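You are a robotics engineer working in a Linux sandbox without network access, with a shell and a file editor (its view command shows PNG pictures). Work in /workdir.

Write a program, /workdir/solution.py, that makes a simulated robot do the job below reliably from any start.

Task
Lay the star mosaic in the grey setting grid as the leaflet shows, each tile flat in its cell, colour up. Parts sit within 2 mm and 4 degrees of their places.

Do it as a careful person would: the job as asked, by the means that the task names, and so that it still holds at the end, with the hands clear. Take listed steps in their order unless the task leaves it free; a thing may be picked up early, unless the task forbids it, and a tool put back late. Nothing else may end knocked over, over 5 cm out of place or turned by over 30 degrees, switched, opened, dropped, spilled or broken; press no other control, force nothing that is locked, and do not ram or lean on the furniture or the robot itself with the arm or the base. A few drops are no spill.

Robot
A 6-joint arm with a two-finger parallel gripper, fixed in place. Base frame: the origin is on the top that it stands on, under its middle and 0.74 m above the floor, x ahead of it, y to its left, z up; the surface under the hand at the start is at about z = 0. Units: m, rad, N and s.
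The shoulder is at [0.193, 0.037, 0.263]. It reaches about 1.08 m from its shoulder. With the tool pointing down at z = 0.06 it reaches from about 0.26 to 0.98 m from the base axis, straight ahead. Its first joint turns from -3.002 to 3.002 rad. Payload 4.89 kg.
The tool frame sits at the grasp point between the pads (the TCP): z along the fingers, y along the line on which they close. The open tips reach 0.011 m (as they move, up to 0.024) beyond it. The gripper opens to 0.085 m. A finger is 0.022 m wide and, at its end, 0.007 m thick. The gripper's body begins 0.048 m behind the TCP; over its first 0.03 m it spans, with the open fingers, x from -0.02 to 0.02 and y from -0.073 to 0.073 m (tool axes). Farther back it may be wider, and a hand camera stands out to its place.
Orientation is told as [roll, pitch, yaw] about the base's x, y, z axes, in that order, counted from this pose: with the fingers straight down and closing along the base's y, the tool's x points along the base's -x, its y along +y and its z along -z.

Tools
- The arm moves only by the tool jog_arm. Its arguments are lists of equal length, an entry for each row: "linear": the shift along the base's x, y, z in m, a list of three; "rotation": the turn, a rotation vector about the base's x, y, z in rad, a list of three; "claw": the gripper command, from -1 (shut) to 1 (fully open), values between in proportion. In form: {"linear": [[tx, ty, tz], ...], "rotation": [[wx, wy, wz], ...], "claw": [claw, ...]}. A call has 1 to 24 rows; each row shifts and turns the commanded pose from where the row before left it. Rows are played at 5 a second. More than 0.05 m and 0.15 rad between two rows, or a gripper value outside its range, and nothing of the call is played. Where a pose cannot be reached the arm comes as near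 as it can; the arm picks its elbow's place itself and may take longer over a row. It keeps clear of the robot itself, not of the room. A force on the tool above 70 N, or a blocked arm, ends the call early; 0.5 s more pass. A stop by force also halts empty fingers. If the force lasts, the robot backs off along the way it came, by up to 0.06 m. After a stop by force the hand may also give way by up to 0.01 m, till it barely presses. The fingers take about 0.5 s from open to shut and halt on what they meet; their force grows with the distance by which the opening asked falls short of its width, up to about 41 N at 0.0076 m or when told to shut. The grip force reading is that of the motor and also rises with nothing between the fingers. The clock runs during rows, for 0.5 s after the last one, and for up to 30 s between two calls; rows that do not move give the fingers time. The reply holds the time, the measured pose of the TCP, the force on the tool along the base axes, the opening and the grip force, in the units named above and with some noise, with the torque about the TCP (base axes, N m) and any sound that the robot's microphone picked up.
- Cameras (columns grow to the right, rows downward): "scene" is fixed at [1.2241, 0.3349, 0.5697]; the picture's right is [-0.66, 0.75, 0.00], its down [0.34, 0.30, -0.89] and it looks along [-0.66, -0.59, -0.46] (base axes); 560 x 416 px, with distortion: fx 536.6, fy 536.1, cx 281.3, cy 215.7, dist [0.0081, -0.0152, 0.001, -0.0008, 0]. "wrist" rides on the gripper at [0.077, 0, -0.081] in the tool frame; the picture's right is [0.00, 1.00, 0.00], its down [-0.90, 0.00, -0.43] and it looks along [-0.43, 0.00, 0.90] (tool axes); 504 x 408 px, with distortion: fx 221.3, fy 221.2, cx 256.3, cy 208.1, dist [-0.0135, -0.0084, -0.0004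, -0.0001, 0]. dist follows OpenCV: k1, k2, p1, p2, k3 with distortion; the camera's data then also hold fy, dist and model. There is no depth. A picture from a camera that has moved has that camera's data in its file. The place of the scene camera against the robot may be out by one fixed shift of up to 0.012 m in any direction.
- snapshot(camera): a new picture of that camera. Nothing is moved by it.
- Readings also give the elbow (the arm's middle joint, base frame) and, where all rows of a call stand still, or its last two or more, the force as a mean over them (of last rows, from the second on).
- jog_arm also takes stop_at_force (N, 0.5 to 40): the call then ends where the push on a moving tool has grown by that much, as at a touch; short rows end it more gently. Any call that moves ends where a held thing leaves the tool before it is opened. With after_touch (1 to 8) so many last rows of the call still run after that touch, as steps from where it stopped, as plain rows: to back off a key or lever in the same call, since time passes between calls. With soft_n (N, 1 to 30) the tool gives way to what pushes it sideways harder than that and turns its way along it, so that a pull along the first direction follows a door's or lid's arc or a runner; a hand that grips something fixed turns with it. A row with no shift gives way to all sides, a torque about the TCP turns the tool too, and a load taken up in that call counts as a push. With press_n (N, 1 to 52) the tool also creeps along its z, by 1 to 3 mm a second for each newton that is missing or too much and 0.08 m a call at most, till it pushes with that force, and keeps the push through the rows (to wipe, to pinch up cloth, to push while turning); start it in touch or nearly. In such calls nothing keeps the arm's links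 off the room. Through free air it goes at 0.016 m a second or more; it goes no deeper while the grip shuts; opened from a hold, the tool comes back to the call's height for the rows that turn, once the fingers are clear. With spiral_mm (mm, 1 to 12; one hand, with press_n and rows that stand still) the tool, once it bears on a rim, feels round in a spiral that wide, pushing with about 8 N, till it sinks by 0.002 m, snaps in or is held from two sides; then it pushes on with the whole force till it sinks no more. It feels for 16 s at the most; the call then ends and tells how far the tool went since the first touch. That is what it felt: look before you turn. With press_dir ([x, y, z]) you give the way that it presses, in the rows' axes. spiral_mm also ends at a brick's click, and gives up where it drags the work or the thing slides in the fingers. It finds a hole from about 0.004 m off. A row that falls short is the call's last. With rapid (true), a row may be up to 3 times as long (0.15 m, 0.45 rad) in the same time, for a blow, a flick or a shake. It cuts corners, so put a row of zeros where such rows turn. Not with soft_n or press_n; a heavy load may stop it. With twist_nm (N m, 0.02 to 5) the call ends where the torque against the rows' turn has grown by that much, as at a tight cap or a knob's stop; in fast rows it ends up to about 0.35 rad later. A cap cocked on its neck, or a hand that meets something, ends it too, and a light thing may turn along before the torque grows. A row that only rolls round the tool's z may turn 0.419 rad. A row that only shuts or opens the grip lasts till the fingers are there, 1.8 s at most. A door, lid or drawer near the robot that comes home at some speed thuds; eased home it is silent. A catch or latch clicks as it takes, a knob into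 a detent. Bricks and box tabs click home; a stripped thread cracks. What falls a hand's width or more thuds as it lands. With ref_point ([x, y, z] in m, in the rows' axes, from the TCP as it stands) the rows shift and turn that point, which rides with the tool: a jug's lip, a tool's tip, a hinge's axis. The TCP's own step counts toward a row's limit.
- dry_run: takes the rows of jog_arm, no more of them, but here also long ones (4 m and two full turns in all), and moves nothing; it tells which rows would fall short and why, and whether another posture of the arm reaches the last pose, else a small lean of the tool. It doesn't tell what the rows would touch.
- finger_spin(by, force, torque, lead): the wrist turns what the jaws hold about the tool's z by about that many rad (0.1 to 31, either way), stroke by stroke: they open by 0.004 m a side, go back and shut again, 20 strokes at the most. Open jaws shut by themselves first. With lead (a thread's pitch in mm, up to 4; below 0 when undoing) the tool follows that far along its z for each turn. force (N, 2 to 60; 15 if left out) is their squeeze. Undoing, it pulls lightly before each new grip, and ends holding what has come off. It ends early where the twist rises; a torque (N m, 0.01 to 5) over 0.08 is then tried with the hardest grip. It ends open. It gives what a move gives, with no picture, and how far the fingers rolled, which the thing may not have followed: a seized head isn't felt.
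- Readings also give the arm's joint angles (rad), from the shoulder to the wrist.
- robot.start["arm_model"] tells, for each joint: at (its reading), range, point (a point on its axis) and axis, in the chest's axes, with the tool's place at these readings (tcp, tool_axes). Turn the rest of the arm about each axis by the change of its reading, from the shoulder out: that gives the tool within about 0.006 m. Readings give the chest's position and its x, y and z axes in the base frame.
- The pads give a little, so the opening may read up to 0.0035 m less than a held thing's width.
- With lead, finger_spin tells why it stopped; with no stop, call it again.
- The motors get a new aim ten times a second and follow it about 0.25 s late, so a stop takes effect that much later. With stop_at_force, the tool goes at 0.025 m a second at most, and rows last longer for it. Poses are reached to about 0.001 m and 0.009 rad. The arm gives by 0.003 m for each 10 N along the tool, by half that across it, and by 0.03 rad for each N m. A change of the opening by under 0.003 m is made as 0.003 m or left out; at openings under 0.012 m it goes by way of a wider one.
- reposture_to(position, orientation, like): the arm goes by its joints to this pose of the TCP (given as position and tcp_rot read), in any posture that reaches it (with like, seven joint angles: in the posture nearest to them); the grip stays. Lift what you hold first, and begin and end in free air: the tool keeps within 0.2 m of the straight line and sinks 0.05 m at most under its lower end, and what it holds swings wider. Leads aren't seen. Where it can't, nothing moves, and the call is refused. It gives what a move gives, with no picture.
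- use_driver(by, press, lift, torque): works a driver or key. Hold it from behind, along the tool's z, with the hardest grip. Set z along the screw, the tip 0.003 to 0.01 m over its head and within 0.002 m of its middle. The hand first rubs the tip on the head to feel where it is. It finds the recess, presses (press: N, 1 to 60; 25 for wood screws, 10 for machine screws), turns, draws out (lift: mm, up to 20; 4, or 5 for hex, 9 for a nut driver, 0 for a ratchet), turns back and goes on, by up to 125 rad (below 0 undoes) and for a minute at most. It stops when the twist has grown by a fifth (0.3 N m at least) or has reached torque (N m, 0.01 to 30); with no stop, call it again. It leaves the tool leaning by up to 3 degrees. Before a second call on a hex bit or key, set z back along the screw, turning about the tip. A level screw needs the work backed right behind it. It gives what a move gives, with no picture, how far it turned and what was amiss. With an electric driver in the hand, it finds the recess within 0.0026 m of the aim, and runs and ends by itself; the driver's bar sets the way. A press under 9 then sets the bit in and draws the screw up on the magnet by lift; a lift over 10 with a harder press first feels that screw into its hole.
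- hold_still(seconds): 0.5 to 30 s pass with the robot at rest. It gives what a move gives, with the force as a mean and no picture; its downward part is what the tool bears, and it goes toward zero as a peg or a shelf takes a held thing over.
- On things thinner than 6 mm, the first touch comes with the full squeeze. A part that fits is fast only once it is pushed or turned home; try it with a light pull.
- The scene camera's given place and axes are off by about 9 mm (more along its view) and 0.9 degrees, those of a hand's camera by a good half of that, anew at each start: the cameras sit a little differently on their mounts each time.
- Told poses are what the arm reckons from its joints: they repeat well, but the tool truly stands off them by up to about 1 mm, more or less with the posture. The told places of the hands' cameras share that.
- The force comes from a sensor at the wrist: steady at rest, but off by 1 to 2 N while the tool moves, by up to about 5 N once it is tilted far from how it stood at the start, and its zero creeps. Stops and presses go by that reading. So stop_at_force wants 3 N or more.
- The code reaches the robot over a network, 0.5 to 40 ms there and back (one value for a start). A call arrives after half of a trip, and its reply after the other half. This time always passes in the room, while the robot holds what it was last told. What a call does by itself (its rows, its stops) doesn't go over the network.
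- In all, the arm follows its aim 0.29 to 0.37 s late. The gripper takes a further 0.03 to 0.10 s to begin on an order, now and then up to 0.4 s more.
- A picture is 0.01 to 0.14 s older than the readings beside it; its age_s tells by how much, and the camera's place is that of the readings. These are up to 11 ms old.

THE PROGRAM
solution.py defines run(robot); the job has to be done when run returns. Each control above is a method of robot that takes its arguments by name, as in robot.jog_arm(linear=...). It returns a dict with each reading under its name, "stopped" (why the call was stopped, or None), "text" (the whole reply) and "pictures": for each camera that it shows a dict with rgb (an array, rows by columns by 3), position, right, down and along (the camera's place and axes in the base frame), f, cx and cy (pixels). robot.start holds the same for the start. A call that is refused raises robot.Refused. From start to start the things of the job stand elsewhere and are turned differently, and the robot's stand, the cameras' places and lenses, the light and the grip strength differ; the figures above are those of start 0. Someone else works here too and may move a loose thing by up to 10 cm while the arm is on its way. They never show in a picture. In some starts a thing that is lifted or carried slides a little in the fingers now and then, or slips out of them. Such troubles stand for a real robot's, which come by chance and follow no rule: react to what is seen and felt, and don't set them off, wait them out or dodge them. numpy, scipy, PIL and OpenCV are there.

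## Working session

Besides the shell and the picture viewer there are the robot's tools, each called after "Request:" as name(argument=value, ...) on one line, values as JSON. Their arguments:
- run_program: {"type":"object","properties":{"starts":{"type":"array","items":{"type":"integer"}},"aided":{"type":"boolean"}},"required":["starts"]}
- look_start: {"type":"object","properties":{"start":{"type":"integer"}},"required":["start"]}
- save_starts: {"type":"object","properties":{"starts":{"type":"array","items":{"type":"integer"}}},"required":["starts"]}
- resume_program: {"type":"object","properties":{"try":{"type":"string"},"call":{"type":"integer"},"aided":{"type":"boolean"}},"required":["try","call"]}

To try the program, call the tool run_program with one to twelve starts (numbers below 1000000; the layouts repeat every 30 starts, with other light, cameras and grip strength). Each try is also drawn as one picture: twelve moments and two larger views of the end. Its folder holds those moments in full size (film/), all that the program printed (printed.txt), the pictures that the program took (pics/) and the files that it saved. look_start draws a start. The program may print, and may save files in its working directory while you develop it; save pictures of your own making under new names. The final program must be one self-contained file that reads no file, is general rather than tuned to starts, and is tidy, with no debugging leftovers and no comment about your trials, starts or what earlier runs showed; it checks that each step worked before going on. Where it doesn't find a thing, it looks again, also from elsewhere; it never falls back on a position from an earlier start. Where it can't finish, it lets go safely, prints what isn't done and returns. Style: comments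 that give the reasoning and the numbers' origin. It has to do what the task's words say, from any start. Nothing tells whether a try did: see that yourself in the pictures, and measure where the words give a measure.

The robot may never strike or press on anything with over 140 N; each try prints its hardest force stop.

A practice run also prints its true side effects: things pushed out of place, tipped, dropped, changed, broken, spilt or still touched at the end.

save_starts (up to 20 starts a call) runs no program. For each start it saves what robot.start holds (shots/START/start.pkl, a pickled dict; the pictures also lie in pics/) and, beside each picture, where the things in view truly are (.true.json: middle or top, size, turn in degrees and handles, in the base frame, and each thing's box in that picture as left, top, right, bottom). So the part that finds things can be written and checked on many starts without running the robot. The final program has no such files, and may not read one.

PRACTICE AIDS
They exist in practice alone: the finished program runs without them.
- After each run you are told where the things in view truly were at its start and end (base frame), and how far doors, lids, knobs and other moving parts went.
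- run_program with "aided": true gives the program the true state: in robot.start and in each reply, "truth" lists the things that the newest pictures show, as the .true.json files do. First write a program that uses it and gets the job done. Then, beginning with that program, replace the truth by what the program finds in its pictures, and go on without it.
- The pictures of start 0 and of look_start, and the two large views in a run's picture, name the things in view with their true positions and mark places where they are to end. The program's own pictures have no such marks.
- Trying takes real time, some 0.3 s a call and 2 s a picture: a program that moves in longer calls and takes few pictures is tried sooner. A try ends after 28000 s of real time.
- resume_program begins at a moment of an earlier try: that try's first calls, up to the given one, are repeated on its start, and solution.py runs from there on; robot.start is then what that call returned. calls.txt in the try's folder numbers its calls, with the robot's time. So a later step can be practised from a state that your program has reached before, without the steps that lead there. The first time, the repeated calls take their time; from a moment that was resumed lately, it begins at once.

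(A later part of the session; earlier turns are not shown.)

```bash
cd /workdir; sed -n 1,520p solution.py
```

```text
"""Lay the star mosaic: 24 tiles into the setting grid, in the leaflet's order.

The ribs of the grid are only 4 mm high and the tiles stand 3 mm apart, so no finger fits
between two of them. Each tile is therefore pinched by its top few millimetres, measured in
the hand against the grid in one picture, lowered until the fingers are just over its
neighbours, and let go into its cell. All measuring is done with the wrist camera, whose
mount is first calibrated on the grid. Units: m, rad, N.
"""
import contextlib
import itertools

import cv2
import numpy as np
from scipy.optimize import least_squares
from scipy.spatial import ConvexHull, QhullError
from scipy.spatial.transform import Rotation

UP = np.array([0.0, 0.0, 1.0])


def turn(vector):
    return Rotation.from_rotvec(vector).as_matrix()


def turn_z(angle):
    return turn(angle * UP)


def turn_of(matrix):
    return Rotation.from_matrix(matrix).as_rotvec()


def unit(vector):
    return vector / np.maximum(np.linalg.norm(vector, axis=-1, keepdims=True), 1e-12)


def angle_of(cosine):
    return np.arccos(np.clip(cosine, -1, 1))


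def wrap(angle, period=2 * np.pi):
    return (angle + period / 2) % period - period / 2


def at_height(xy, z):
    xy = np.asarray(xy, float)[..., :2]
    return np.concatenate([xy, np.full(xy.shape[:-1] + (1,), z)], -1)


def box(xs, ys, zs):
    return np.array([[x, y, z] for x in xs for y in ys for z in zs], float)


def prism(corners, low, high):
    return np.vstack([at_height(corners, low), at_height(corners, high)])


class Pose:
    """A rigid placement; `a @ b` chains two, `a(points)` carries points out of its frame."""

    def __init__(self, R, p):
        self.R, self.p = R, np.array(p, float)

    def __matmul__(self, other):
        return Pose(self.R @ other.R, self(other.p))

    def __call__(self, points):
        return np.asarray(points) @ self.R.T + self.p

    def inverse(self):
        return Pose(self.R.T, -self.p @ self.R)

    def shifted(self, shift):
        return Pose(self.R, self.p + shift)

    def nudged(self, step):
        """Turned by step[:3] and shifted by step[3:6], both in its own axes."""
        return Pose(self.R @ turn(step[:3]), self(step[3:6]))

    @property
    def yaw(self):
        return np.arctan2(self.R[1, 0], self.R[0, 0])

    @property
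    def tilt(self):
        """The angle between its z axis and the vertical line."""
        return angle_of(abs(self.R[2, 2]))


def flat_pose(p, yaw):
    return Pose(turn_z(yaw), p)


def levelled(pose):
    """The nearest pose that lies flat."""
    axis = np.cross(pose.R[:, 2], UP)
    angle = np.arctan2(np.linalg.norm(axis), pose.R[2, 2])
    return Pose(turn(unit(axis) * angle) @ pose.R, pose.p)


# ---------------------------------------------------------------- the hand (maker's figures)
TOOL_DOWN = np.diag([-1.0, 1.0, -1.0])
MAX_OPENING = 0.085
PAD_HALF, PAD_THICK, PAD_LONG = 0.011, 0.007, 0.0375
CAMERA_LEAN = np.arcsin(0.43)
CAMERA_ON_TOOL = Pose(turn([0, -CAMERA_LEAN, 0]) @ turn_z(np.pi / 2), [0.077, 0, -0.0806])


def tool_pose(reading):
    return Pose(Rotation.from_euler("xyz", reading["tcp_rot"]).as_matrix() @ TOOL_DOWN,
                reading["position"])


def tip_reach(opening):
    """How far the finger tips stand beyond the TCP. They swing on 57 mm links, which gives
    the stated 11 mm when fully open and 24 mm at the most, near 12 mm of opening."""
    link = 0.05715
    return 0.0243 - link + np.sqrt(link ** 2 - (opening / 2 - 0.006) ** 2)


def hand_boxes(opening):
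    """Pads, then their linkages, as corner points in the tool frame."""
    tip, half = tip_reach(opening), opening / 2
    pads = [box((-PAD_HALF, PAD_HALF), (s * half, s * (half + PAD_THICK)), (tip - PAD_LONG, tip))
            for s in (1, -1)]
    links = [np.vstack([
        box((-0.014, 0.014), (s * (half + 0.003), s * (half + 0.015)), (tip - 0.022,)),
        box((-0.02, 0.02), (s * half, s * (half + 0.031)), (tip - 0.042,)),
        box((-0.02, 0.02), (s * 0.005, s * 0.073), (-0.075,))]) for s in (1, -1)]
    return pads + links


# ---------------------------------------------------------------- the grid and the tiles
# The grid's frame lies in the middle of its floor. The star is made of 45 degree rhombi of
# side 46 mm; that fixes every cell but the 21 mm wide border. The tiles are 3 mm smaller
# than their cells. Ribs, plate and wooden base were measured with the camera and by touch.
SIDE = 0.046
SLANT = SIDE / np.sqrt(2)
INNER = SIDE + SLANT
OUTER = INNER + 0.021
RIB_FOOT, RIB_TOP, RIB_HIGH = 0.0010, 0.0006, 0.004
PLATE_HALF, WOOD_HALF, WOOD_BELOW = 0.110, 0.120, 0.0049
FLOOR_Z = 0.0245
TILE_THICK, BOARD_THICK = 0.016, 0.009
GLAZE_DEEP = 0.0027         # the glaze runs this far down a tile's grey sides
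JOINT = 0.003
QUARTERS = [turn_z(k * np.pi / 2) for k in range(4)]

# One quarter of the ribs; the other three are the same, turned.
RIBS = np.array([
    [(0, 0), (SIDE, 0)], [(0, 0), (SLANT, SLANT)],
    [(SIDE, 0), (INNER, SLANT)], [(SIDE, 0), (INNER, -SLANT)],
    [(SLANT, SLANT), (INNER, SLANT)], [(SLANT, SLANT), (SLANT, INNER)],
    [(INNER, -INNER), (INNER, -SLANT)], [(INNER, -SLANT), (INNER, SLANT)],
    [(INNER, SLANT), (INNER, INNER)], [(INNER, INNER), (INNER, OUTER)],
    [(OUTER, -INNER), (OUTER, -SLANT)], [(OUTER, -SLANT), (OUTER, SLANT)],
    [(OUTER, SLANT), (OUTER, INNER)]])


def rim_of(corners, spacing, spare):
    """Points along a polygon's sides, `spare` short of the corners, and the way out at each."""
    rows = []
    for start, end in zip(corners, np.roll(corners, -1, 0)):
        length, along = np.linalg.norm(end - start), unit(end - start)
        count = int(np.clip(length / spacing, 4, 16))
        rows += [(start + way * along, np.cross(along, UP))
                 for way in np.linspace(spare, length - spare, count)]
    return [np.array(column) for column in zip(*rows)]


class Grip:
    """A way to hold a tile, in the tile's frame: a frame with y along the line on which the
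    pads close, the tile's width along that line, and the points midway between the pads at
    which both meet the tile."""

    def __init__(self, frame, width, patch):
        self.frame, self.width, self.patch = frame, width, patch


def side_grip(corners, degrees):
    """By two sides or corners. The frame lies in the tile's face."""
    axes = turn_z(np.radians(degrees))
    x, y, _ = (corners @ axes).T
    spans = [x[np.abs(y - end) < 1e-6] for end in (y.min(), y.max())]
    first, last = max(map(min, spans)), min(map(max, spans))
    top = axes @ [(first + last) / 2, (y.min() + y.max()) / 2, 0]
    play = np.clip((last - first) / 4, 0, 0.01)
    return Grip(Pose(axes, top), np.ptp(y), top + box((-play, play), (0,), (0, -TILE_THICK)) @ axes.T)


def face_grip(corners, side):
    """By face and back, 6 mm or more from the corners and at most 20 mm from the middle."""
    middle = corners.mean(0) - TILE_THICK / 2 * UP
    patch = np.clip(0.6 * (corners - corners.mean(0)), -0.02, 0.02)
    return Grip(Pose(turn([side * np.pi / 2, 0, 0]), middle), TILE_THICK, middle + patch)


class Kind:
    """One sort of tile. Its frame lies in the middle of the coloured face, z out of it, y
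    across it. `tint` weighs red, green and blue so that greys give 0 and its colour about 1
    more than wood or table; under the likeness `least` a patch cannot be of this kind.
    `spare` grips only serve to fetch a tile, since they hold it less firmly."""

    def __init__(self, name, rgb, tint, least, cell, across, symmetry, grips, spare=()):
        self.name, self.rgb, self.least = name, np.array(rgb, float), least
        self.tint = None if tint is None else np.array(tint, np.float32)
        corners = at_height(cell, 0.0)
        normals = np.cross(unit(np.roll(corners, -1, 0) - corners), UP)
        before = np.roll(normals, 1, 0)
        corners -= JOINT / 2 * (normals + before) / (1 + (normals * before).sum(1))[:, None]
        axes = turn_z(np.radians(across - 90))
        corners = corners @ axes
        middle = (corners.max(0) + corners.min(0)) / 2
        self.corners = corners - middle
        self.solid = np.vstack([self.corners, self.corners - TILE_THICK * UP])
        self.normals = np.vstack([UP, -UP, normals @ axes])     # of face, back and sides
        self.radius = np.linalg.norm(self.corners, axis=1).max()
        self.rim, self.outward = rim_of(self.corners, 0.004, 0.004)
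        # Each cell is given as the pose of a tile seated in it.
        first = Pose(axes, axes @ middle + TILE_THICK * UP)
        self.cells = [Pose(quarter, np.zeros(3)) @ first for quarter in QUARTERS]
        self.alike = [flat_pose(np.zeros(3), 2 * np.pi * k / symmetry) for k in range(symmetry)]
        axis = unit(self.corners[0]) if len(grips) > 1 else np.array([0.0, 1.0, 0.0])
        self.turned_over = Pose(turn(np.pi * axis), -TILE_THICK * UP)
        self.grips, self.spare = ([side_grip(self.corners, degrees + flip)
                                   for flip in (0, 180) for degrees in group]
                                  for group in (grips, spare))
        self.spare += [face_grip(self.corners, side) for side in (1, -1)]

    def apart(self, pose, other):
        """How far a corner has to go at most between two poses of such a tile."""
        return min(np.linalg.norm((pose @ same)(self.corners) - other(self.corners), axis=1).max()
                   for same in self.alike)


# The leaflet's steps 2 to 6, each with its cell in the first quarter (corners anticlockwise).
# In its view from above, blue lies anticlockwise of each axis and yellow clockwise of it.
KINDS = [
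    Kind("blue diamond", rgb=(55, 80, 125), tint=(0, -7, 7), least=0.25,
         cell=[(0, 0), (SIDE, 0), (INNER, SLANT), (SLANT, SLANT)],
         across=90, symmetry=2, grips=(0, 45), spare=(22.5,)),
    Kind("yellow diamond", rgb=(195, 145, 45), tint=(0, 8, -8), least=1.0,
         cell=[(0, 0), (SLANT, SLANT), (SLANT, INNER), (0, SIDE)],
         across=135, symmetry=2, grips=(0, 45), spare=(22.5,)),
    Kind("white triangle", rgb=(200, 190, 165), tint=None, least=0.0,
         cell=[(SIDE, 0), (INNER, -SLANT), (INNER, SLANT)],
         across=0, symmetry=1, grips=(0,), spare=(45, 90, 135)),
    Kind("red square", rgb=(150, 55, 45), tint=(6, -8, 2), least=0.55,
         cell=[(SLANT, SLANT), (INNER, SLANT), (INNER, INNER), (SLANT, INNER)],
         across=0, symmetry=4, grips=(0, 90)),
    Kind("green bar", rgb=(60, 100, 70), tint=(-6, 9, -3), least=0.25,
         cell=[(INNER, -INNER), (OUTER, -INNER), (OUTER, OUTER), (INNER, OUTER)],
         across=0, symmetry=2, grips=(0,)),
]
WHITE, SQUARE, BAR = KINDS[2:]


# ---------------------------------------------------------------- kinematics
OUTWARD, INWARD = 1, -1     # the hand stands beyond the wrist, or is folded in before it


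class Kinematics:
    """The arm's joints in closed form, with the link lengths taken from its own model."""

    def __init__(self, start):
        model = start["arm_model"]
        axes = np.array(model["axis"], float)
        self.used = np.flatnonzero(np.linalg.norm(axes, axis=1) > 0.5)
        self.count = len(axes)
        points, axes = np.array(model["point"])[self.used], axes[self.used]
        self.low, self.high = np.array(model["range"])[self.used].T
        self.shoulder = points[0] + start["chest position"]
        self.upper, self.fore = (np.linalg.norm(np.cross(points[k + 1] - points[k], axes[1]))
                                 for k in (1, 2))
        self.aside = (points[4] - points[0]) @ axes[1]
        self.wrist = abs((points[5] - points[4]) @ axes[4])
        self.hand = (model["tcp"] - points[4]) @ axes[5]

    def solve(self, pose, posture):
        """Joint angles (elbow up) and the places of the elbow and of the three wrist joints,
        or None where the links cannot meet."""
        x, z = pose.R[:, 0], pose.R[:, 2]
        last = pose.p - self.hand * z
        dx, dy, _ = last - self.shoulder
        radius = np.hypot(dx, dy)
        if radius <= self.aside:
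            return None
        swing = np.arctan2(dy, dx) - np.arcsin(self.aside / radius)
        ahead = np.array([np.cos(swing), np.sin(swing), 0.0])
        side = np.array([-ahead[1], ahead[0], 0.0])
        axis = posture * unit(np.cross(side, z))
        middle = last + self.wrist * axis
        first = middle - self.aside * side
        out, up = (first - self.shoulder) @ ahead, first[2] - self.shoulder[2]
        cosine = (out ** 2 + up ** 2 - self.upper ** 2 - self.fore ** 2) / (
            2 * self.upper * self.fore)
        if abs(cosine) >= 1:
            return None
        bend = np.arccos(cosine)
        lift = np.arctan2(out, up) - np.arctan2(self.fore * np.sin(bend),
                                                self.upper + self.fore * cosine)
        centre = (self.low[3] + self.high[3]) / 2
        pitch = centre + wrap(lift + bend - np.arctan2(axis[2], -axis @ ahead) - centre)
        roll = np.arctan2(np.cross(axis, x) @ z, axis @ x)
        joints = np.array([swing, lift, bend, pitch, posture * angle_of(side @ z), roll])
        elbow = self.shoulder + self.upper * (np.sin(lift) * ahead + np.cos(lift) * UP)
        return joints, np.array([elbow, first, middle, last])

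    def pose_at(self, joints):
        swing, lift, bend, pitch, fold, roll = joints
        ahead = np.array([np.cos(swing), np.sin(swing), 0.0])
        side = np.array([-ahead[1], ahead[0], 0.0])
        first = self.shoulder + sum(length * (np.sin(angle) * ahead + np.cos(angle) * UP)
                                    for length, angle in ((self.upper, lift),
                                                          (self.fore, lift + bend)))
        axis = -np.cos(lift + bend - pitch) * ahead + np.sin(lift + bend - pitch) * UP
        z = np.cos(fold) * side + np.sin(fold) * np.cross(axis, side)
        x = np.cos(roll) * axis + np.sin(roll) * np.cross(z, axis)
        return Pose(np.column_stack([x, np.cross(z, x), z]),
                    first + self.aside * side - self.wrist * axis + self.hand * z)

    def allows(self, joints):
        """Inside the ranges with a margin. The elbow stays 0.15 rad from straight, and short
        of 2.75 rad, just past which the wrist meets the shoulder. The upper arm leans back
        by 0.22 rad at the most, as the robot keeps it off the pole behind."""
        return (np.all(joints > self.low + 0.08) and np.all(joints < self.high - 0.08)
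                and joints[1] > -0.22 and 0.15 < joints[2] < 2.75
                and 0.45 < abs(joints[4]) < np.pi - 0.45 and abs(joints[5]) < 2.9)

    def as_read(self, joints):
        reading = np.zeros(self.count)
        reading[self.used] = joints
        return reading.tolist()


# ---------------------------------------------------------------- pictures
class View:
    """One picture, with the readings of the tool and its fingers when it was taken."""

    def __init__(self, picture, reading, mount=None, gains=1.0):
        self.rgb = np.float32(picture["rgb"] * gains)
        self.size = np.array(self.rgb.shape[1::-1])
        self.focal = np.array([picture["f"], picture.get("fy", picture["f"])])
        self.centre = np.array([picture["cx"], picture["cy"]])
        self.dist = np.array(picture.get("dist", np.zeros(5)), float)
        axes = np.column_stack([picture["right"], picture["down"], picture["along"]])
        self.told = Pose(Rotation.from_matrix(axes).as_matrix(), picture["position"])
        self.tool = tool_pose(reading)
        self.opening = reading["gripper_width"]
        if mount is not None:
            # The wrist camera's axes tell the tool's turn more finely than the reading does.
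            self.tool = Pose(self.told.R @ CAMERA_ON_TOOL.R.T, self.tool.p)
            self.told = self.tool @ CAMERA_ON_TOOL
        self.set_mount(np.zeros(6) if mount is None else mount)

    def set_mount(self, mount):
        """`mount` is the camera's small turn and shift from where it is told to be."""
        self.camera = self.told.nudged(mount)
        self.hand = self.outline([self.tool(part) for part in hand_boxes(self.opening)])

    def project(self, points, camera=None):
        camera = camera or self.camera
        local = (points - camera.p) @ camera.R
        depth = np.maximum(local[..., 2], 1e-3)
        # Far outside the picture the distortion polynomial would fold points back into it.
        x, y = np.clip(local[..., 0] / depth, -50, 50), np.clip(local[..., 1] / depth, -50, 50)
        r2 = np.minimum(x * x + y * y, 3.0)
        k1, k2, p1, p2, k3 = self.dist
        radial = 1 + r2 * (k1 + r2 * (k2 + r2 * k3))
        return np.stack([x * radial + 2 * p1 * x * y + p2 * (r2 + 2 * x * x),
                         y * radial + 2 * p2 * x * y + p1 * (r2 + 2 * y * y)],
                        -1) * self.focal + self.centre

    def on_level(self, pixels, z):
        """Where the rays through these pixels meet the level z."""
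        ideal = (np.asarray(pixels, float).reshape(-1, 1, 2) - self.centre) / self.focal
        rays = at_height(cv2.undistortPoints(ideal, np.eye(3), self.dist)[:, 0], 1.0)
        rays = rays @ self.camera.R.T
        return self.camera.p + rays * (z - self.camera.p[2]) / np.minimum(rays[:, 2:], -0.05)

    def rise(self, point):
        """The shift that raises `point` by one unit along the camera's ray through it."""
        return (self.camera.p - point) / (self.camera.p[2] - point[2])

    def faces(self, pose):
        return unit(self.camera.p - pose.p) @ pose.R[:, 2] > 0.3

    def outline(self, solids, margin=0):
        """The mask of the pixels that these convex solids cover."""
        mask = np.zeros(self.rgb.shape[:2], np.uint8)
        for solid in solids:
            # What reaches behind the camera is cut off 30 mm ahead of it.
            depth = (solid - self.camera.p) @ self.camera.R[:, 2] - 0.03
            ahead, behind = np.flatnonzero(depth > 0), np.flatnonzero(depth <= 0)
            cuts = [solid[a] + (solid[b] - solid[a]) * depth[a] / (depth[a] - depth[b])
                    for a, b in itertools.product(ahead, behind)]
            if len(ahead):
                hull = cv2.convexHull(np.int32(self.project(np.vstack([solid[ahead], *cuts])) * 8))
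                cv2.fillConvexPoly(mask, hull, 1, shift=3)
        return grown(mask, margin)

    def shows(self, pixels, hidden, border=3):
        inside = np.all((pixels > border) & (pixels < self.size - 1 - border), -1)
        index = np.where(inside[..., None], np.rint(pixels), 0).astype(int)
        return inside & (hidden[index[..., 1], index[..., 0]] == 0)

    def profiles(self, image, pixels, normals, steps):
        """The image across edges: a row for each pixel, averaged over 3 px along the edge."""
        along = normals[:, ::-1] * [-1, 1]
        centre = pixels[:, None] + steps[None, :, None] * normals[:, None]
        rows = [np.float32(centre + shift * along[:, None]) for shift in (-1, 0, 1)]
        return sum(cv2.remap(image, row[..., 0], row[..., 1], cv2.INTER_CUBIC,
                             borderMode=cv2.BORDER_REPLICATE) for row in rows) / 3

    def across(self, points, outward, along):
        """Unit normals in the picture of edges through `points`, turned to the outer side."""
        pixels = self.project(points)
        tangent = unit(self.project(points + 1e-3 * along) - pixels)
        normals = tangent[:, ::-1] * [-1, 1]
        side = ((self.project(points + 1e-3 * outward) - pixels) * normals).sum(1)
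        return normals * np.where(side < 0, -1, 1)[:, None]

    def likeness(self, kind):
        """How much each pixel looks like this kind of tile: by its hue, which shadows leave
        alone, or for white by its weakest channel, less any colour, on a ratio scale."""
        if kind.tint is None:
            grey = np.maximum(self.rgb.min(2) - np.ptp(self.rgb, axis=2), 0)
            return 1.2 * np.log((grey + 30) / 125)
        return self.rgb @ kind.tint / (self.rgb.sum(2) + 25)

    def body_maps(self, kind, hidden, plate):
        """Four maps for finding a tile whichever way up. The first is 1 where a pixel may show
        such a tile, grey or glazed, the second where it shows its glaze. The third is the log
        of the brightness, and the fourth is 0 where nothing can be told."""
        red, green, _ = np.moveaxis(self.rgb, 2, 0)
        light = self.rgb.sum(2) + 25
        # In table and wood, red exceeds green by 4 % of the brightness; in a tile, by 1 %.
        body = np.clip((0.04 - (red - green) / light) / 0.025, 0, 1)
        # The grid's plate is a neutral grey, while in a tile red exceeds blue by 2 %.
        soft = cv2.GaussianBlur(self.rgb, (0, 0), 0.8)
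        warm = np.clip(((soft[..., 0] - soft[..., 2]) / light - 0.006) / 0.012, 0, 1)
        body *= np.where(self.outline([plate], 1) & (soft.max(2) < 240), warm, 1)
        for other in KINDS:
            if other.tint is not None:
                body[self.likeness(other) > other.least + 0.15] = 1 if other is kind else 0.3
        glaze = np.zeros_like(body)
        if kind.tint is not None:
            excess = self.likeness(kind) - kind.least
            glaze = np.clip(0.45 + 2 * excess, 0, 1)
            body = np.maximum(body, np.clip(1 + excess / 0.15, 0, 1) * (kind.least < 0.3))
        return np.float32(np.dstack([np.where(hidden, 0.5, body), glaze, np.log(light), hidden == 0]))

    def from_above(self, image, hidden, centre, half, step, z):
        """An image laid flat on the level z (rows go along y), where it is valid, and the
        place of each of its points."""
        ticks = np.arange(-half, half + step / 2, step)
        world = at_height(np.stack(np.meshgrid(ticks + centre[0], ticks + centre[1]), -1), z)
        pixels = np.float32(self.project(world))
        flat = cv2.remap(image, pixels[..., 0], pixels[..., 1], cv2.INTER_LINEAR)
        return flat, self.shows(pixels, grown(hidden, 4)), world


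def grown(mask, margin):
    if margin == 0:
        return mask
    return cv2.dilate(mask, cv2.getStructuringElement(cv2.MORPH_ELLIPSE, (2 * margin + 1,) * 2))


PROFILE_STEP = 0.25


def profile_steps(reach):
    return np.arange(-reach - 0.75, reach + 0.76, PROFILE_STEP)


def peak_places(slopes, steps, index):
    """Sub-sample places of the peaks `index` in rows of slopes, and whether they are peaks."""
    rows = np.arange(len(slopes))
    index = np.clip(index, 1, slopes.shape[1] - 2)
    before, peak, after = (slopes[rows, index + k] for k in (-1, 0, 1))
    shift = 0.5 * (before - after) / np.minimum(before - 2 * peak + after, -1e-6)
    return (steps[2:-2][index] + PROFILE_STEP * np.clip(shift, -1, 1), peak,
            (peak >= before) & (peak >= after))


# ---------------------------------------------------------------- finding the grid
RIB_EDGE, PLATE_EDGE, WOOD_EDGE = 0, 1, 2


def grid_edges():
    """Sample points on the grid's edges: foot, crest, outward direction and sort of edge.
    A rib shows as a dark band, bounded on each side by its foot or its crest."""
    rows = []
    for start, end in at_height(RIBS, 0.0):
        for outward in np.outer((1, -1), np.cross(unit(end - start), UP)):
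            for share in np.linspace(0.22, 0.78, max(2, int(np.linalg.norm(end - start) / 0.008))):
                point = start + share * (end - start)
                rows.append((point + RIB_FOOT * outward,
                             point + RIB_TOP * outward + RIB_HIGH * UP, outward, RIB_EDGE))
    for sort, half, z in ((PLATE_EDGE, PLATE_HALF, 0.0), (WOOD_EDGE, WOOD_HALF, -WOOD_BELOW)):
        for y in np.linspace(-0.93, 0.93, 24) * half:
            rows.append(((half, y, z), (half, y, z), (1, 0, 0), sort))
    feet, crests, outwards, sorts = (np.array(column, float) for column in zip(*rows))
    return [np.vstack([part @ quarter.T for quarter in QUARTERS])
            for part in (feet, crests, outwards)] + [np.tile(sorts, 4)]


GRID_EDGES = grid_edges()


def grid_matches(view, grid, hidden, reach):
    """Seek each edge point within `reach` px of where the grid's pose puts it.
    Returns (model points, pixels found, normals) and the number of points sought."""
    feet, crests, outwards, sorts = GRID_EDGES
    world, outward = grid(feet), outwards @ grid.R.T
    normals = view.across(world, outward, np.cross(outward, UP))
    by_crest = ((view.project(grid(crests)) - view.project(world)) * normals).sum(1) > 0
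    points = np.where(by_crest[:, None], crests, feet)
    pixels = view.project(grid(points))
    sight = view.camera.p - world
```

```bash
cd /workdir; sed -n 520,1000p solution.py
```

```text
    sight = view.camera.p - world
    # The plate's and the wood's edges are sharp only where their side walls face away.
    sought = (view.shows(pixels, hidden) & (unit(sight)[:, 2] > 0.45)
              & ((sorts == RIB_EDGE) | ((sight * outward).sum(1) < -0.01)))
    points, pixels, normals, sorts = (a[sought] for a in (points, pixels, normals, sorts))
    if len(points) == 0:
        return (points, pixels, normals), 0
    steps = profile_steps(reach)
    rgb = view.profiles(view.rgb, pixels, normals, steps)
    # Outward, the floor is lighter than a rib, wood less blue than the plate, and the table
    # less yellow than the wood, in shadow and in glare alike.
    weights = np.array([(1 / 3, 1 / 3, 1 / 3), (0.5, 0, -1), (0, -1, 0.5)])[sorts.astype(int)]
    rising = (rgb * weights[:, None]).sum(2)
    slopes = rising[:, 4:] - rising[:, :-4]
    place, height, is_peak = peak_places(slopes, steps, slopes.argmax(1))
    found = is_peak & (height > 4)
    return (points[found], (pixels + place[:, None] * normals)[found], normals[found]), len(points)


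def misfits(view, matches, pose, camera=None):
    points, pixels, normals = matches
    return ((view.project(pose(points), camera) - pixels) * normals).sum(1)


def refine_grid(view, grid, hidden, reaches, spread):
    """The grid's yaw, x, y and z from one view, held to `grid` within about `spread`.
    Also returns the share and the number of the edge points that then fit."""
    prior, step = grid, np.zeros(4)
    scale = np.array([spread / PLATE_HALF, spread, spread, spread / 5])
    hidden = grown(hidden, 3)
    for reach in reaches:
        matches, sought = grid_matches(view, grid, hidden, reach)
        if len(matches[0]) < 12:
            return prior, 0.0, 0

        def residuals(x):
            pose = prior.nudged(np.r_[0, 0, x * scale])
            return np.r_[misfits(view, matches, pose) / max(0.3, reach / 4), x]

        fit = least_squares(residuals, step, loss="cauchy")
        step = fit.x
        grid = prior.nudged(np.r_[0, 0, step * scale])
    fitting = int((np.abs(misfits(view, matches, grid)) < 0.7).sum())
    return grid, fitting / sought, fitting


def grid_drawing(laid, yaw, step):
    """The grid as seen from above with the tiles `laid` in it, in rough colours."""
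    fine = step / 3
    half = 3 * int(0.124 / step) + 1
    image = np.full((2 * half + 1, 2 * half + 1, 3), (85, 62, 52), np.float32)

    def spots(points):
        return np.int32(((at_height(points, 0) @ turn_z(yaw).T)[:, :2] / fine + half) * 8)

    for size, rgb in ((WOOD_HALF, (135, 110, 75)), (PLATE_HALF, (150, 150, 140))):
        square = size * np.array([(1, 1), (-1, 1), (-1, -1), (1, -1)])
        cv2.fillConvexPoly(image, spots(square), rgb, shift=3)
    for kind, index in laid:
        cv2.fillConvexPoly(image, spots(kind.cells[index](kind.corners)), kind.rgb.tolist(),
                           shift=3)
    ribs = [spots(at_height(rib, 0) @ quarter.T) for quarter in QUARTERS for rib in RIBS]
    cv2.polylines(image, ribs, False, (45, 45, 45), max(1, round(0.003 / fine)), shift=3)
    return cv2.resize(image, None, fx=1 / 3, fy=1 / 3, interpolation=cv2.INTER_AREA)


def detail(image, valid=None):
    """What is left of a picture without its slow shading, on a ratio scale."""
    image = np.log(np.maximum(image, 0) + 20)
    weight = np.ones(image.shape[:2], np.float32) if valid is None else np.float32(valid)
    weight = weight[..., None]
    level = cv2.GaussianBlur(image * weight, (0, 0), 3) / (
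        cv2.GaussianBlur(weight, (0, 0), 3)[..., None] + 1e-6)
    return cv2.GaussianBlur((image - level) * weight, (0, 0), 0.7)


def search_grid(view, laid, yaws):
    """Slide a drawing of the grid over the flattened picture. Returns its pose, or None."""
    step = 0.0025
    below = view.on_level([view.centre], FLOOR_Z)[0]
    flat, valid, world = view.from_above(view.rgb, view.hand, below, 0.6, step,
                                         FLOOR_Z + RIB_HIGH / 2)
    flat = detail(flat, valid)
    best = (0.0,)
    for yaw in yaws:
        drawing = detail(grid_drawing(laid, yaw, step))
        # A floor under the picture's energy keeps blank regions from scoring.
        energy = cv2.matchTemplate((flat ** 2).sum(2), np.ones(drawing.shape[:2], np.float32),
                                   cv2.TM_CCORR)
        own = (drawing ** 2).sum()
        scores = cv2.matchTemplate(flat, drawing, cv2.TM_CCORR) / np.sqrt(
            own * np.maximum(energy, 0.05 * own))
        row, column = np.unravel_index(scores.argmax(), scores.shape)
        half = drawing.shape[0] // 2
        best = max(best, (scores[row, column], yaw, *world[row + half, column + half, :2]))
    if best[0] < 0.3:
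        return None
    return flat_pose([best[2], best[3], FLOOR_Z], best[1])


def calibrate(views, grid, mount):
    """The camera's mount and the grid's pose that fit all these views of the empty grid.
    Also returns the share of the edge points that fit."""
    x = np.r_[mount, np.zeros(6)]
    # Priors: the stated errors of the mount; the grid is level and at its height to a hair.
    scale = np.array([0.015] * 3 + [0.007] * 3 + [0.002, 0.002, 1, 1, 1, 0.002])
    matches = []
    for view in views:
        view.set_mount(mount)
        # The mount's error can put the grid several ribs off, so each view finds it by itself.
        own = search_grid(view, [], [grid.yaw]) or grid
        own = refine_grid(view, own, grown(view.hand, 8), (7, 4, 2.5), 0.02)[0]
        matches.append(grid_matches(view, own, grown(view.hand, 12), 2.5)[0])
    for reach in (4, 2.5, 1.5, 1.5):
        def residuals(x):
            pose = grid.nudged(x[6:])
            return np.concatenate([misfits(view, own, pose, view.told.nudged(x[:6]))
                                   / max(0.3, reach / 4) for view, own in zip(views, matches)]
                                  + [3 * x / scale])

        x = least_squares(residuals, x, loss="soft_l1", x_scale=1e-3).x
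        for view in views:
            view.set_mount(x[:6])
        found = [grid_matches(view, grid.nudged(x[6:]), grown(view.hand, 4), reach)
                 for view in views]
        matches = [own for own, _ in found]
    grid = grid.nudged(x[6:])
    fitting = sum((np.abs(misfits(view, own, grid)) < 0.7).sum()
                  for view, own in zip(views, matches))
    return x[:6], grid, fitting / max(1, sum(sought for _, sought in found))


def white_balance(views, grid):
    """Gains for red, green and blue that make the floor of the empty grid a neutral grey."""
    spots = grid(np.array([cell.p * [1, 1, 0] for kind in KINDS for cell in kind.cells]))
    shares = []
    for view in views:
        pixels = view.project(spots)
        columns, rows = np.rint(pixels[view.shows(pixels, grown(view.hand, 8))]).astype(int).T
        colours = cv2.blur(view.rgb, (5, 5))[rows, columns]
        shares.append(colours / colours.mean(1, keepdims=True))
    return 1 / np.median(np.vstack(shares), 0)


# ---------------------------------------------------------------- finding tiles
def contrasts(views, maps, turns, places, inner, outer):
    """For many poses of a flat shape: by how much the maps (0 to 1) are higher at its points
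    `inner` than at its points `outer`. What is not seen counts as one half."""
    points = np.vstack([inner, outer]) @ turns.transpose(0, 2, 1) + places[:, None]
    total = 0
    for view, values in zip(views, maps):
        pixels = np.float32(view.project(points))
        seen = cv2.remap(values, pixels[..., 0], pixels[..., 1], cv2.INTER_LINEAR,
                         borderValue=0.5)
        facing = ((view.camera.p - places) * turns[:, :, 2]).sum(1) > 0
        total = total + facing * (seen[:, :len(inner)].mean(1) - seen[:, len(inner):].mean(1))
    return total / len(views)


def climb(score, guesses, spread, rounds=9):
    """Random search: scatter ever more closely round the best guesses so far."""
    random = np.random.default_rng(0)
    scores = score(guesses)
    for turn_number in range(rounds):
        kept = np.argsort(-scores)[:max(3, 24 - 3 * turn_number)]
        fresh = guesses[random.choice(kept, 240)]
        fresh = fresh + random.normal(size=fresh.shape) * spread * 0.75 ** turn_number
        guesses, scores = np.vstack([guesses[kept], fresh]), np.r_[scores[kept], score(fresh)]
    return guesses[scores.argmax()], scores.max()


def tile_spots(view, image, least, hidden, centre, half):
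    """Places within `half` of `centre` where the image stands out and exceeds `least`, the
    clearest first, each with the level of its surroundings and its own."""
    step = 0.0025
    flat, valid, world = view.from_above(image, hidden, centre, half, step, 0.022)
    flat = cv2.GaussianBlur(flat, (0, 0), 1.2)
    # An opening with a 60 mm disc wipes out every tile and leaves boards, table and leaflet.
    disc = cv2.getStructuringElement(cv2.MORPH_ELLIPSE, (25, 25))
    ground = cv2.dilate(cv2.erode(np.where(valid, flat, flat.max()), disc), disc)
    raised = valid & (flat - ground > 0.3) & (flat > least)
    raised &= flat - ground > 0.5 * cv2.dilate(raised * (flat - ground), np.ones((7, 7)))
    depth = cv2.GaussianBlur(cv2.distanceTransform(np.uint8(raised), cv2.DIST_L2, 5), (0, 0), 1)
    rows, columns = np.nonzero((depth >= cv2.dilate(depth, np.ones((9, 9)))) & (depth > 1.6))
    spots = []
    for at in sorted(zip(rows, columns), key=lambda at: ground[at] - flat[at]):
        if all(np.linalg.norm(world[at] - spot[0]) > 0.018 for spot in spots):
            spots.append((world[at], ground[at], flat[at]))
    return spots


def guess_flat(view, hidden, kind, spot, highest):
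    """The flat pose, resting no higher than `highest`, that best covers the coloured patch at
    `spot` to within a few millimetres, and its score from 0 to 1."""
    point, low, high = spot
    level = np.clip((view.likeness(kind) - low) / (high - low) * 2.5 - 0.9, 0, 1)
    level = np.float32(np.where(hidden > 0, 0.5, level))
    inner = np.vstack([kind.rim - 0.002 * kind.outward, 0.5 * kind.rim[::2]])
    outer = kind.rim + 0.003 * kind.outward

    def poses(x):
        """From the yaw, the shift along and across the tile, and the height of its back."""
        turns = Rotation.from_rotvec(x[:, :1] * UP).as_matrix()
        places = point + (turns @ at_height(x[:, 1:3], 0)[..., None])[..., 0]
        z = np.clip(x[:, 3], 0, highest) + TILE_THICK
        return turns, places + np.outer(z - point[2], view.rise(point))

    random = np.random.default_rng(0)
    guesses = np.column_stack([random.uniform(0, 2 * np.pi, 600),
                               random.uniform(-1, 1, (600, 2)) * [kind.radius - 0.015, 0.005],
                               random.uniform(-0.005, highest + 0.005, 600)])
    best, score = climb(lambda x: contrasts([view], [level], *poses(x), inner, outer), guesses,
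                        np.array([0.006 / kind.radius, kind.radius / 8, 0.003, 0.005]))
    turns, places = poses(best[None])
    return Pose(turns[0], places[0]), score


def tile_matches(view, kind, pose, hidden, reach):
    """Seek the outline of the coloured glaze within `reach` px of where the pose puts it.
    Returns (model points, pixels found, normals), their errors in px and the number sought."""
    outward = kind.outward @ pose.R.T
    # On a side that faces the camera the outline lies where the glaze ends. White tiles
    # have no hue to tell it from the grey; their edge shows 1 mm under the face.
    near = ((view.camera.p - pose(kind.rim)) * outward).sum(1) > 0
    points = kind.rim - np.outer(near * (0.001 if kind.tint is None else GLAZE_DEEP), UP)
    pixels = view.project(pose(points))
    normals = view.across(pose(points), outward, np.cross(outward, pose.R[:, 2]))
    sought = view.shows(pixels, hidden) & view.shows(pixels + 1.5 * normals, hidden)
    points, pixels, normals, near = (a[sought] for a in (points, pixels, normals, near))
    if len(points) == 0:
        return (points, pixels, normals), np.zeros(0), 0
    steps = profile_steps(reach)
    rgb = view.profiles(view.rgb, pixels, normals, steps)
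    inside = view.profiles(view.rgb, pixels, normals, np.array([-reach - 1.5]))[:, 0]
    if kind.tint is None:
        change = rgb[:, :-4] - rgb[:, 4:]
        slopes = np.linalg.norm(change, axis=2) / (inside.sum(1)[:, None] + 25) * 5
        # The face is even, so its edge is the first clear change on the way out.
        clear = slopes > np.maximum(0.1, 0.3 * slopes.max(1, keepdims=True))
        index = (clear[:, :-1] & (slopes[:, :-1] > slopes[:, 1:])).argmax(1)
    else:
        # Against the background, colours mix in proportion. Toward the tile's own side the
        # shading changes as well, which dividing by the brightness takes out.
        light = np.where(near[:, None], rgb.sum(2), inside.sum(1)[:, None]) + 25
        tinted = rgb @ kind.tint / light
        slopes = tinted[:, :-4] - tinted[:, 4:]
        index = slopes.argmax(1)
    place, height, is_peak = peak_places(slopes, steps, index)
    found = is_peak & (height > 0.08)
    matches = points[found], (pixels + place[:, None] * normals)[found], normals[found]
    return matches, np.where(near, 0.6, 0.3)[found], len(points)


def refine_tile(views, hiddens, kind, pose, spread, reaches=(4, 2.5, 1.5)):
    """Fit the tile's outline in all views, held to `pose` within the six rows of `spread`
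    (turns and shifts). Returns the pose and how well the outline then fits, from 0 to 1."""
    prior, step = pose, np.zeros(7)

    def strays(x):
        # Blur swells a bright outline by 0 to 0.3 px, which is fitted along with the pose.
        trial = prior.nudged(x[:6] @ spread)
        return np.concatenate([misfits(view, matches, trial) + 0.15 * (1 + x[6])
                               for view, (matches, _, _) in zip(views, found)])

    def residuals(x):
        # Stray points count less and less. Neighbouring points share their errors,
        # so four of them weigh as one against the prior.
        off = strays(x) / np.maximum(errors, reach / 4)
        return np.r_[np.sign(off) * np.sqrt(np.log1p(off ** 2)) / 2, x]

    for reach in reaches:
        found = [tile_matches(view, kind, pose, hidden, reach)
                 for view, hidden in zip(views, hiddens)]
        errors = np.concatenate([own for _, own, _ in found])
        step = least_squares(residuals, step, max_nfev=15).x
        pose = prior.nudged(step[:6] @ spread)
    fitting = (1 / (1 + (strays(step) / (2 * errors)) ** 2)).sum()
    return pose, fitting / max(12, sum(sought for *_, sought in found))


# Spreads for refine_tile: a tile that lies flat at an unsure height, and one that may lean.
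LYING = np.diag([1e-3, 1e-3, 0.1, 0.004, 0.004, 0.008])
LEANING = np.diag([0.3, 0.3, 0.15, 0.006, 0.006, 0.008])


def settle_tile(views, hiddens, kind, pose):
    """Refine a guess in the last view, then in all that show the face. The tile counts as
    flat if that fits about as well. Returns the pose, its fit and the number of those views."""
    pose, fit = refine_tile(views[-1:], hiddens[-1:], kind, pose, LEANING)
    facing = [(view, hidden) for view, hidden in zip(views, hiddens) if view.faces(pose)]
    if not facing:
        return pose, 0.0, 0
    pose, fit = refine_tile(*zip(*facing), kind, pose, LEANING)
    if pose.tilt < np.radians(7):
        flat, flat_fit = refine_tile(*zip(*facing), kind, levelled(pose), LYING)
        if flat_fit > fit - 0.05:
            pose, fit = levelled(flat), max(fit, flat_fit)
    return pose, fit, len(facing)


class Body:
    """A kind of tile as a solid, to be matched where its face is not seen or does not stand
    out. Its faces are numbered as in `Kind.normals`."""

    def __init__(self, kind):
        self.kind, count = kind, len(kind.corners)
        ring, later = np.arange(count), np.roll(np.arange(count), -1)
        # The edges round the face, round the back and between the two: their ends and faces.
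        self.starts, self.ends = np.r_[ring, ring + count, ring], np.r_[later, later + count, ring + count]
        self.left = np.tile(ring + 2, 3)
        self.right = np.r_[np.repeat([0, 1], count), np.roll(ring, 1) + 2]
        # Sample points, as mixtures of the corners: their face, whether glazed, and their area.
        top, back = np.split(np.eye(2 * count), 2)
        area, rows = ConvexHull(kind.corners[:, :2]).volume, []
        for k, share in itertools.product(ring, (0.2, 0.5, 0.8)):
            upper, lower = ((1 - share) * face[k] + share * face[later[k]] for face in (top, back))
            side = np.linalg.norm(kind.corners[later[k]] - kind.corners[k]) * TILE_THICK
            for inset in (0.2, 0.55):
                rows += [(upper + inset * (top.mean(0) - upper), 0, True, area / (6 * count)),
                         (lower + inset * (back.mean(0) - lower), 1, False, area / (6 * count))]
            rows += [(upper + depth * (lower - upper), 2 + k, depth < 0.1, side / 12)
                     for depth in (0.08, 0.33, 0.6, 0.87)]
        mixtures, self.face, self.glazed, self.area = map(np.array, zip(*rows))
        patch = 2 * self.face + self.glazed
        fellows = patch[:, None] == patch
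        self.mixtures, self.averaging = np.float32(mixtures), np.float32(fellows / fellows.sum(0))

    @staticmethod
    def sample(maps, pixels):
        flat = np.ascontiguousarray(pixels.reshape(len(pixels), -1, 2))
        seen = cv2.remap(maps, flat, None, cv2.INTER_LINEAR, borderValue=(0.5, 0, 0, 0))
        return np.moveaxis(seen.reshape(*pixels.shape[:-1], 4), -1, 0)

    def outline_scores(self, maps, corners, facing):
        """How much of the outline, where a face that is seen meets one that is not, lies on
        the border of body or glaze, or at least on a step in brightness. Unseen counts 0.4."""
        starts = corners[:, self.starts]
        spans = corners[:, self.ends] - starts
        normals = unit(spans[..., ::-1] * np.float32([1, -1]))
        normals *= np.sign(((starts - corners.mean(1, keepdims=True)) * normals).sum(2))[..., None]
        points = starts + np.float32([0.15, 0.5, 0.85])[:, None, None, None] * spans
        body, glaze, light, known = np.stack([self.sample(maps, np.moveaxis(points + off * normals, 0, 2))
                                              for off in (-3.5, -1.3, 1.3, 3.5)], 1)
        edge = np.max([body[:2].mean(0) - body[2:].mean(0),
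                       (glaze[:2].mean(0) - glaze[2:].mean(0)) * (self.right == 0)[:, None],
                       0.7 * np.minimum(np.abs(light[1] - light[2]) / 0.3, 1) * body[1]], 0)
        edge = 0.4 + (edge - 0.4) * known[1] * known[2]
        lengths = np.linalg.norm(spans, axis=2) * ((facing[:, self.left] > 0) != (facing[:, self.right] > 0))
        return (edge.mean(2) * lengths).sum(1) / (lengths.sum(1) + 1e-9)

    def flaws(self, maps, corners, facing):
        """How much of the inside is no body, is unevenly lit within a face, or has the glaze
        in the wrong place. White glaze only shows in being brighter than the grey next to it."""
        body, glaze, light, known = self.sample(maps, self.mixtures @ corners)
        weights = np.maximum(facing, 0)[:, self.face] * self.area
        weights *= known / (weights.sum(1, keepdims=True) + 1e-12)
        if self.kind.tint is None:
            brighter = np.clip((light - np.roll(light, -1, 1)) / 0.2, -1, 1)
            colour = -0.4 * brighter * (self.glazed & (self.face > 1))
        else:
            colour = 0.6 * np.abs(glaze - self.glazed)
        uneven = np.minimum(np.abs(light - light @ self.averaging), 0.3)
        return (weights * (0.4 * (1 - body) + 0.6 * uneven + colour)).sum(1)

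    def scores(self, views, all_maps, turns, places):
        """For many poses: near 1 for a perfect match, and under 0.4 where there is no tile."""
        kind, total = self.kind, 0
        for view, maps in zip(views, all_maps):
            eye = np.einsum("nij,ni->nj", turns, view.camera.p - places)
            facing = eye @ kind.normals.T - (kind.solid @ kind.normals.T).max(0)
            corners = np.float32(view.project(kind.solid @ turns.transpose(0, 2, 1) + places[:, None]))
            total += self.outline_scores(maps, corners, facing) - self.flaws(maps, corners, facing)
        return total / len(views)

    def guess(self, views, all_maps, point, highest):
        """The best pose near `point`, resting no higher than `highest`, and its score. Each
        face is tried as the lowest, both lying on it and leaning."""
        kind, middle = self.kind, self.kind.solid.mean(0)

        def poses(x):
            """From yaw, lean, shift, a further shift along the tile and its lowest height."""
            turns = (Rotation.from_rotvec(at_height(x[:, 1:3], 0))
                     * Rotation.from_rotvec(x[:, :1] * UP) * rest).as_matrix()
            z = np.clip(x[:, 6], 0, highest) - (turns[:, 2] @ (kind.solid - middle).T).min(1)
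            places = (point + at_height(x[:, 3:5], 0) + turns[:, :, 0] * x[:, 5:6]
                      + np.outer(z - point[2], views[-1].rise(point)))
            return turns, places - turns @ middle

        random, found = np.random.default_rng(0), []
        count, length = int(25000 * kind.radius), kind.radius - 0.02
        for lean, normal in itertools.product((0, 0.4), kind.normals):
            if (kind.corners @ normal).max() > 0.05:
                continue        # a bar does not stay on end
            rest = Rotation.align_vectors([-UP], [normal])[0]
            guesses = np.column_stack([
                random.uniform(0, 2 * np.pi, count),
                random.normal(size=(count, 2)) * lean * min(1, 0.04 / kind.radius),
                random.uniform(-1, 1, (count, 3)) * [0.012, 0.012, length],
                random.uniform(-0.005, highest + 0.005, count)])
            spread = np.array([0.008 / kind.radius, lean / 2, lean / 2, 0.004, 0.004, length / 5, 0.004])
            best, score = climb(lambda x: self.scores(views, all_maps, *poses(x)), guesses, spread, 10)
            turns, places = poses(best[None])
            # A leaning pose has more freedom, so it has to do clearly better.
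            found.append((Pose(turns[0], places[0]), score - 0.03 * (lean > 0)))
        return max(found, key=lambda result: result[1])


BODIES = {kind: Body(kind) for kind in KINDS}


def measure_face(views, hiddens, kind, spot, highest):
    """The pose of a tile whose face is at `spot` in the last view and about level, how well
    its outline fits, and the number of the views that show it."""
    pose, score = guess_flat(views[-1], hiddens[-1], kind, spot, highest)
    if score < 0.78:
        return pose, 0.0, 0
    pose, fit, count = settle_tile(views, hiddens, kind, pose)
    return pose, fit * (-0.006 < pose(kind.solid)[:, 2].min() < highest + 0.008), count


def measure_body(views, hiddens, all_maps, kind, point, highest):
    """The pose of a tile near `point`, whichever way up, and its score. Where its face is
    seen well, the outline of that gives the pose more finely."""
    pose, score = BODIES[kind].guess(views, all_maps, point, highest)
    settled, fit, count = settle_tile(views, hiddens, kind, pose)
    second = BODIES[kind].scores(views, all_maps, settled.R[None], settled.p[None])[0]
    if fit > 0.7 and count >= min(2, len(views)) and second > score - 0.12:
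        return settled, score
    return levelled(pose) if pose.R[2, 2] > np.cos(np.radians(7)) else pose, score


# ---------------------------------------------------------------- the leaflet and the boards
# The leaflet is an A3 sheet that leans back by 30 degrees. Its frame lies in the middle of
# its foot, with y up the sheet and z out of its face. The boards were measured in pictures.
LEAFLET = np.array([(-0.21, 0, 0), (0.21, 0, 0), (0.21, 0.297, 0), (-0.21, 0.297, 0)])
LEAFLET_LEAN = turn([np.pi / 3, 0, 0])
BOARD = at_height([(-0.137, -0.152), (0.137, -0.152), (0.137, 0.152), (-0.137, 0.152)], BOARD_THICK)


def paper(view):
    """From 0 to 1. Closing fills in the print; the paper is the brightest broad thing."""
    light = cv2.morphologyEx(view.rgb.min(2), cv2.MORPH_CLOSE, np.ones((7, 7)))
    return np.clip((light - 110) / 60, 0, 1)


def wood(view):
    """From 0 to 1. Green exceeds blue by 7 % of the brightness in wood, by 4 % in the table."""
    return np.clip(((view.rgb[..., 1] - view.rgb[..., 2]) / (view.rgb.sum(2) + 25) - 0.043) / 0.02, 0, 1)


def fit_sheet(views, material, corners, lean, guesses, margin, screens=()):
    """The pose, to about `margin`, of a flat thing of this material and outline, and its score
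    from 0 to 1. Each guess is its x, y and yaw."""
    maps = [np.float32(np.where(grown(view.hand, 5) | view.outline(screens), 0.5, material(view)))
            for view in views]
    rim, outward = rim_of(corners, 0.02, 0.02)
    inner = np.vstack([rim - margin * outward, rim - 3 * margin * outward])
    outer = np.vstack([rim + margin * outward, rim + 1.5 * margin * outward])

    def poses(x):
        return Rotation.from_rotvec(x[:, 2:] * UP).as_matrix() @ lean, at_height(x[:, :2], 0)

    best, score = climb(lambda x: contrasts(views, maps, *poses(x), inner, outer),
                        np.array(guesses), np.array([0.02, 0.02, 0.08]), 14)
    turns, places = poses(best[None])
    return Pose(turns[0], places[0]), score


# ---------------------------------------------------------------- moving
class Trouble(Exception):
    """A step did not work out; the hand is safe and the step may be tried anew."""


class Stuck(Exception):
    """The job cannot be carried on."""


# Whatever travels stays this high: the laid tiles reach 41 mm, a stray one on them 57 mm.
TRAVEL_Z = 0.062
# The hand behind the fingers (body, camera and the box opposite it), as seen in pictures.
# The points are 2 cm apart, so that no edge of the leaflet gets far between them.
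```

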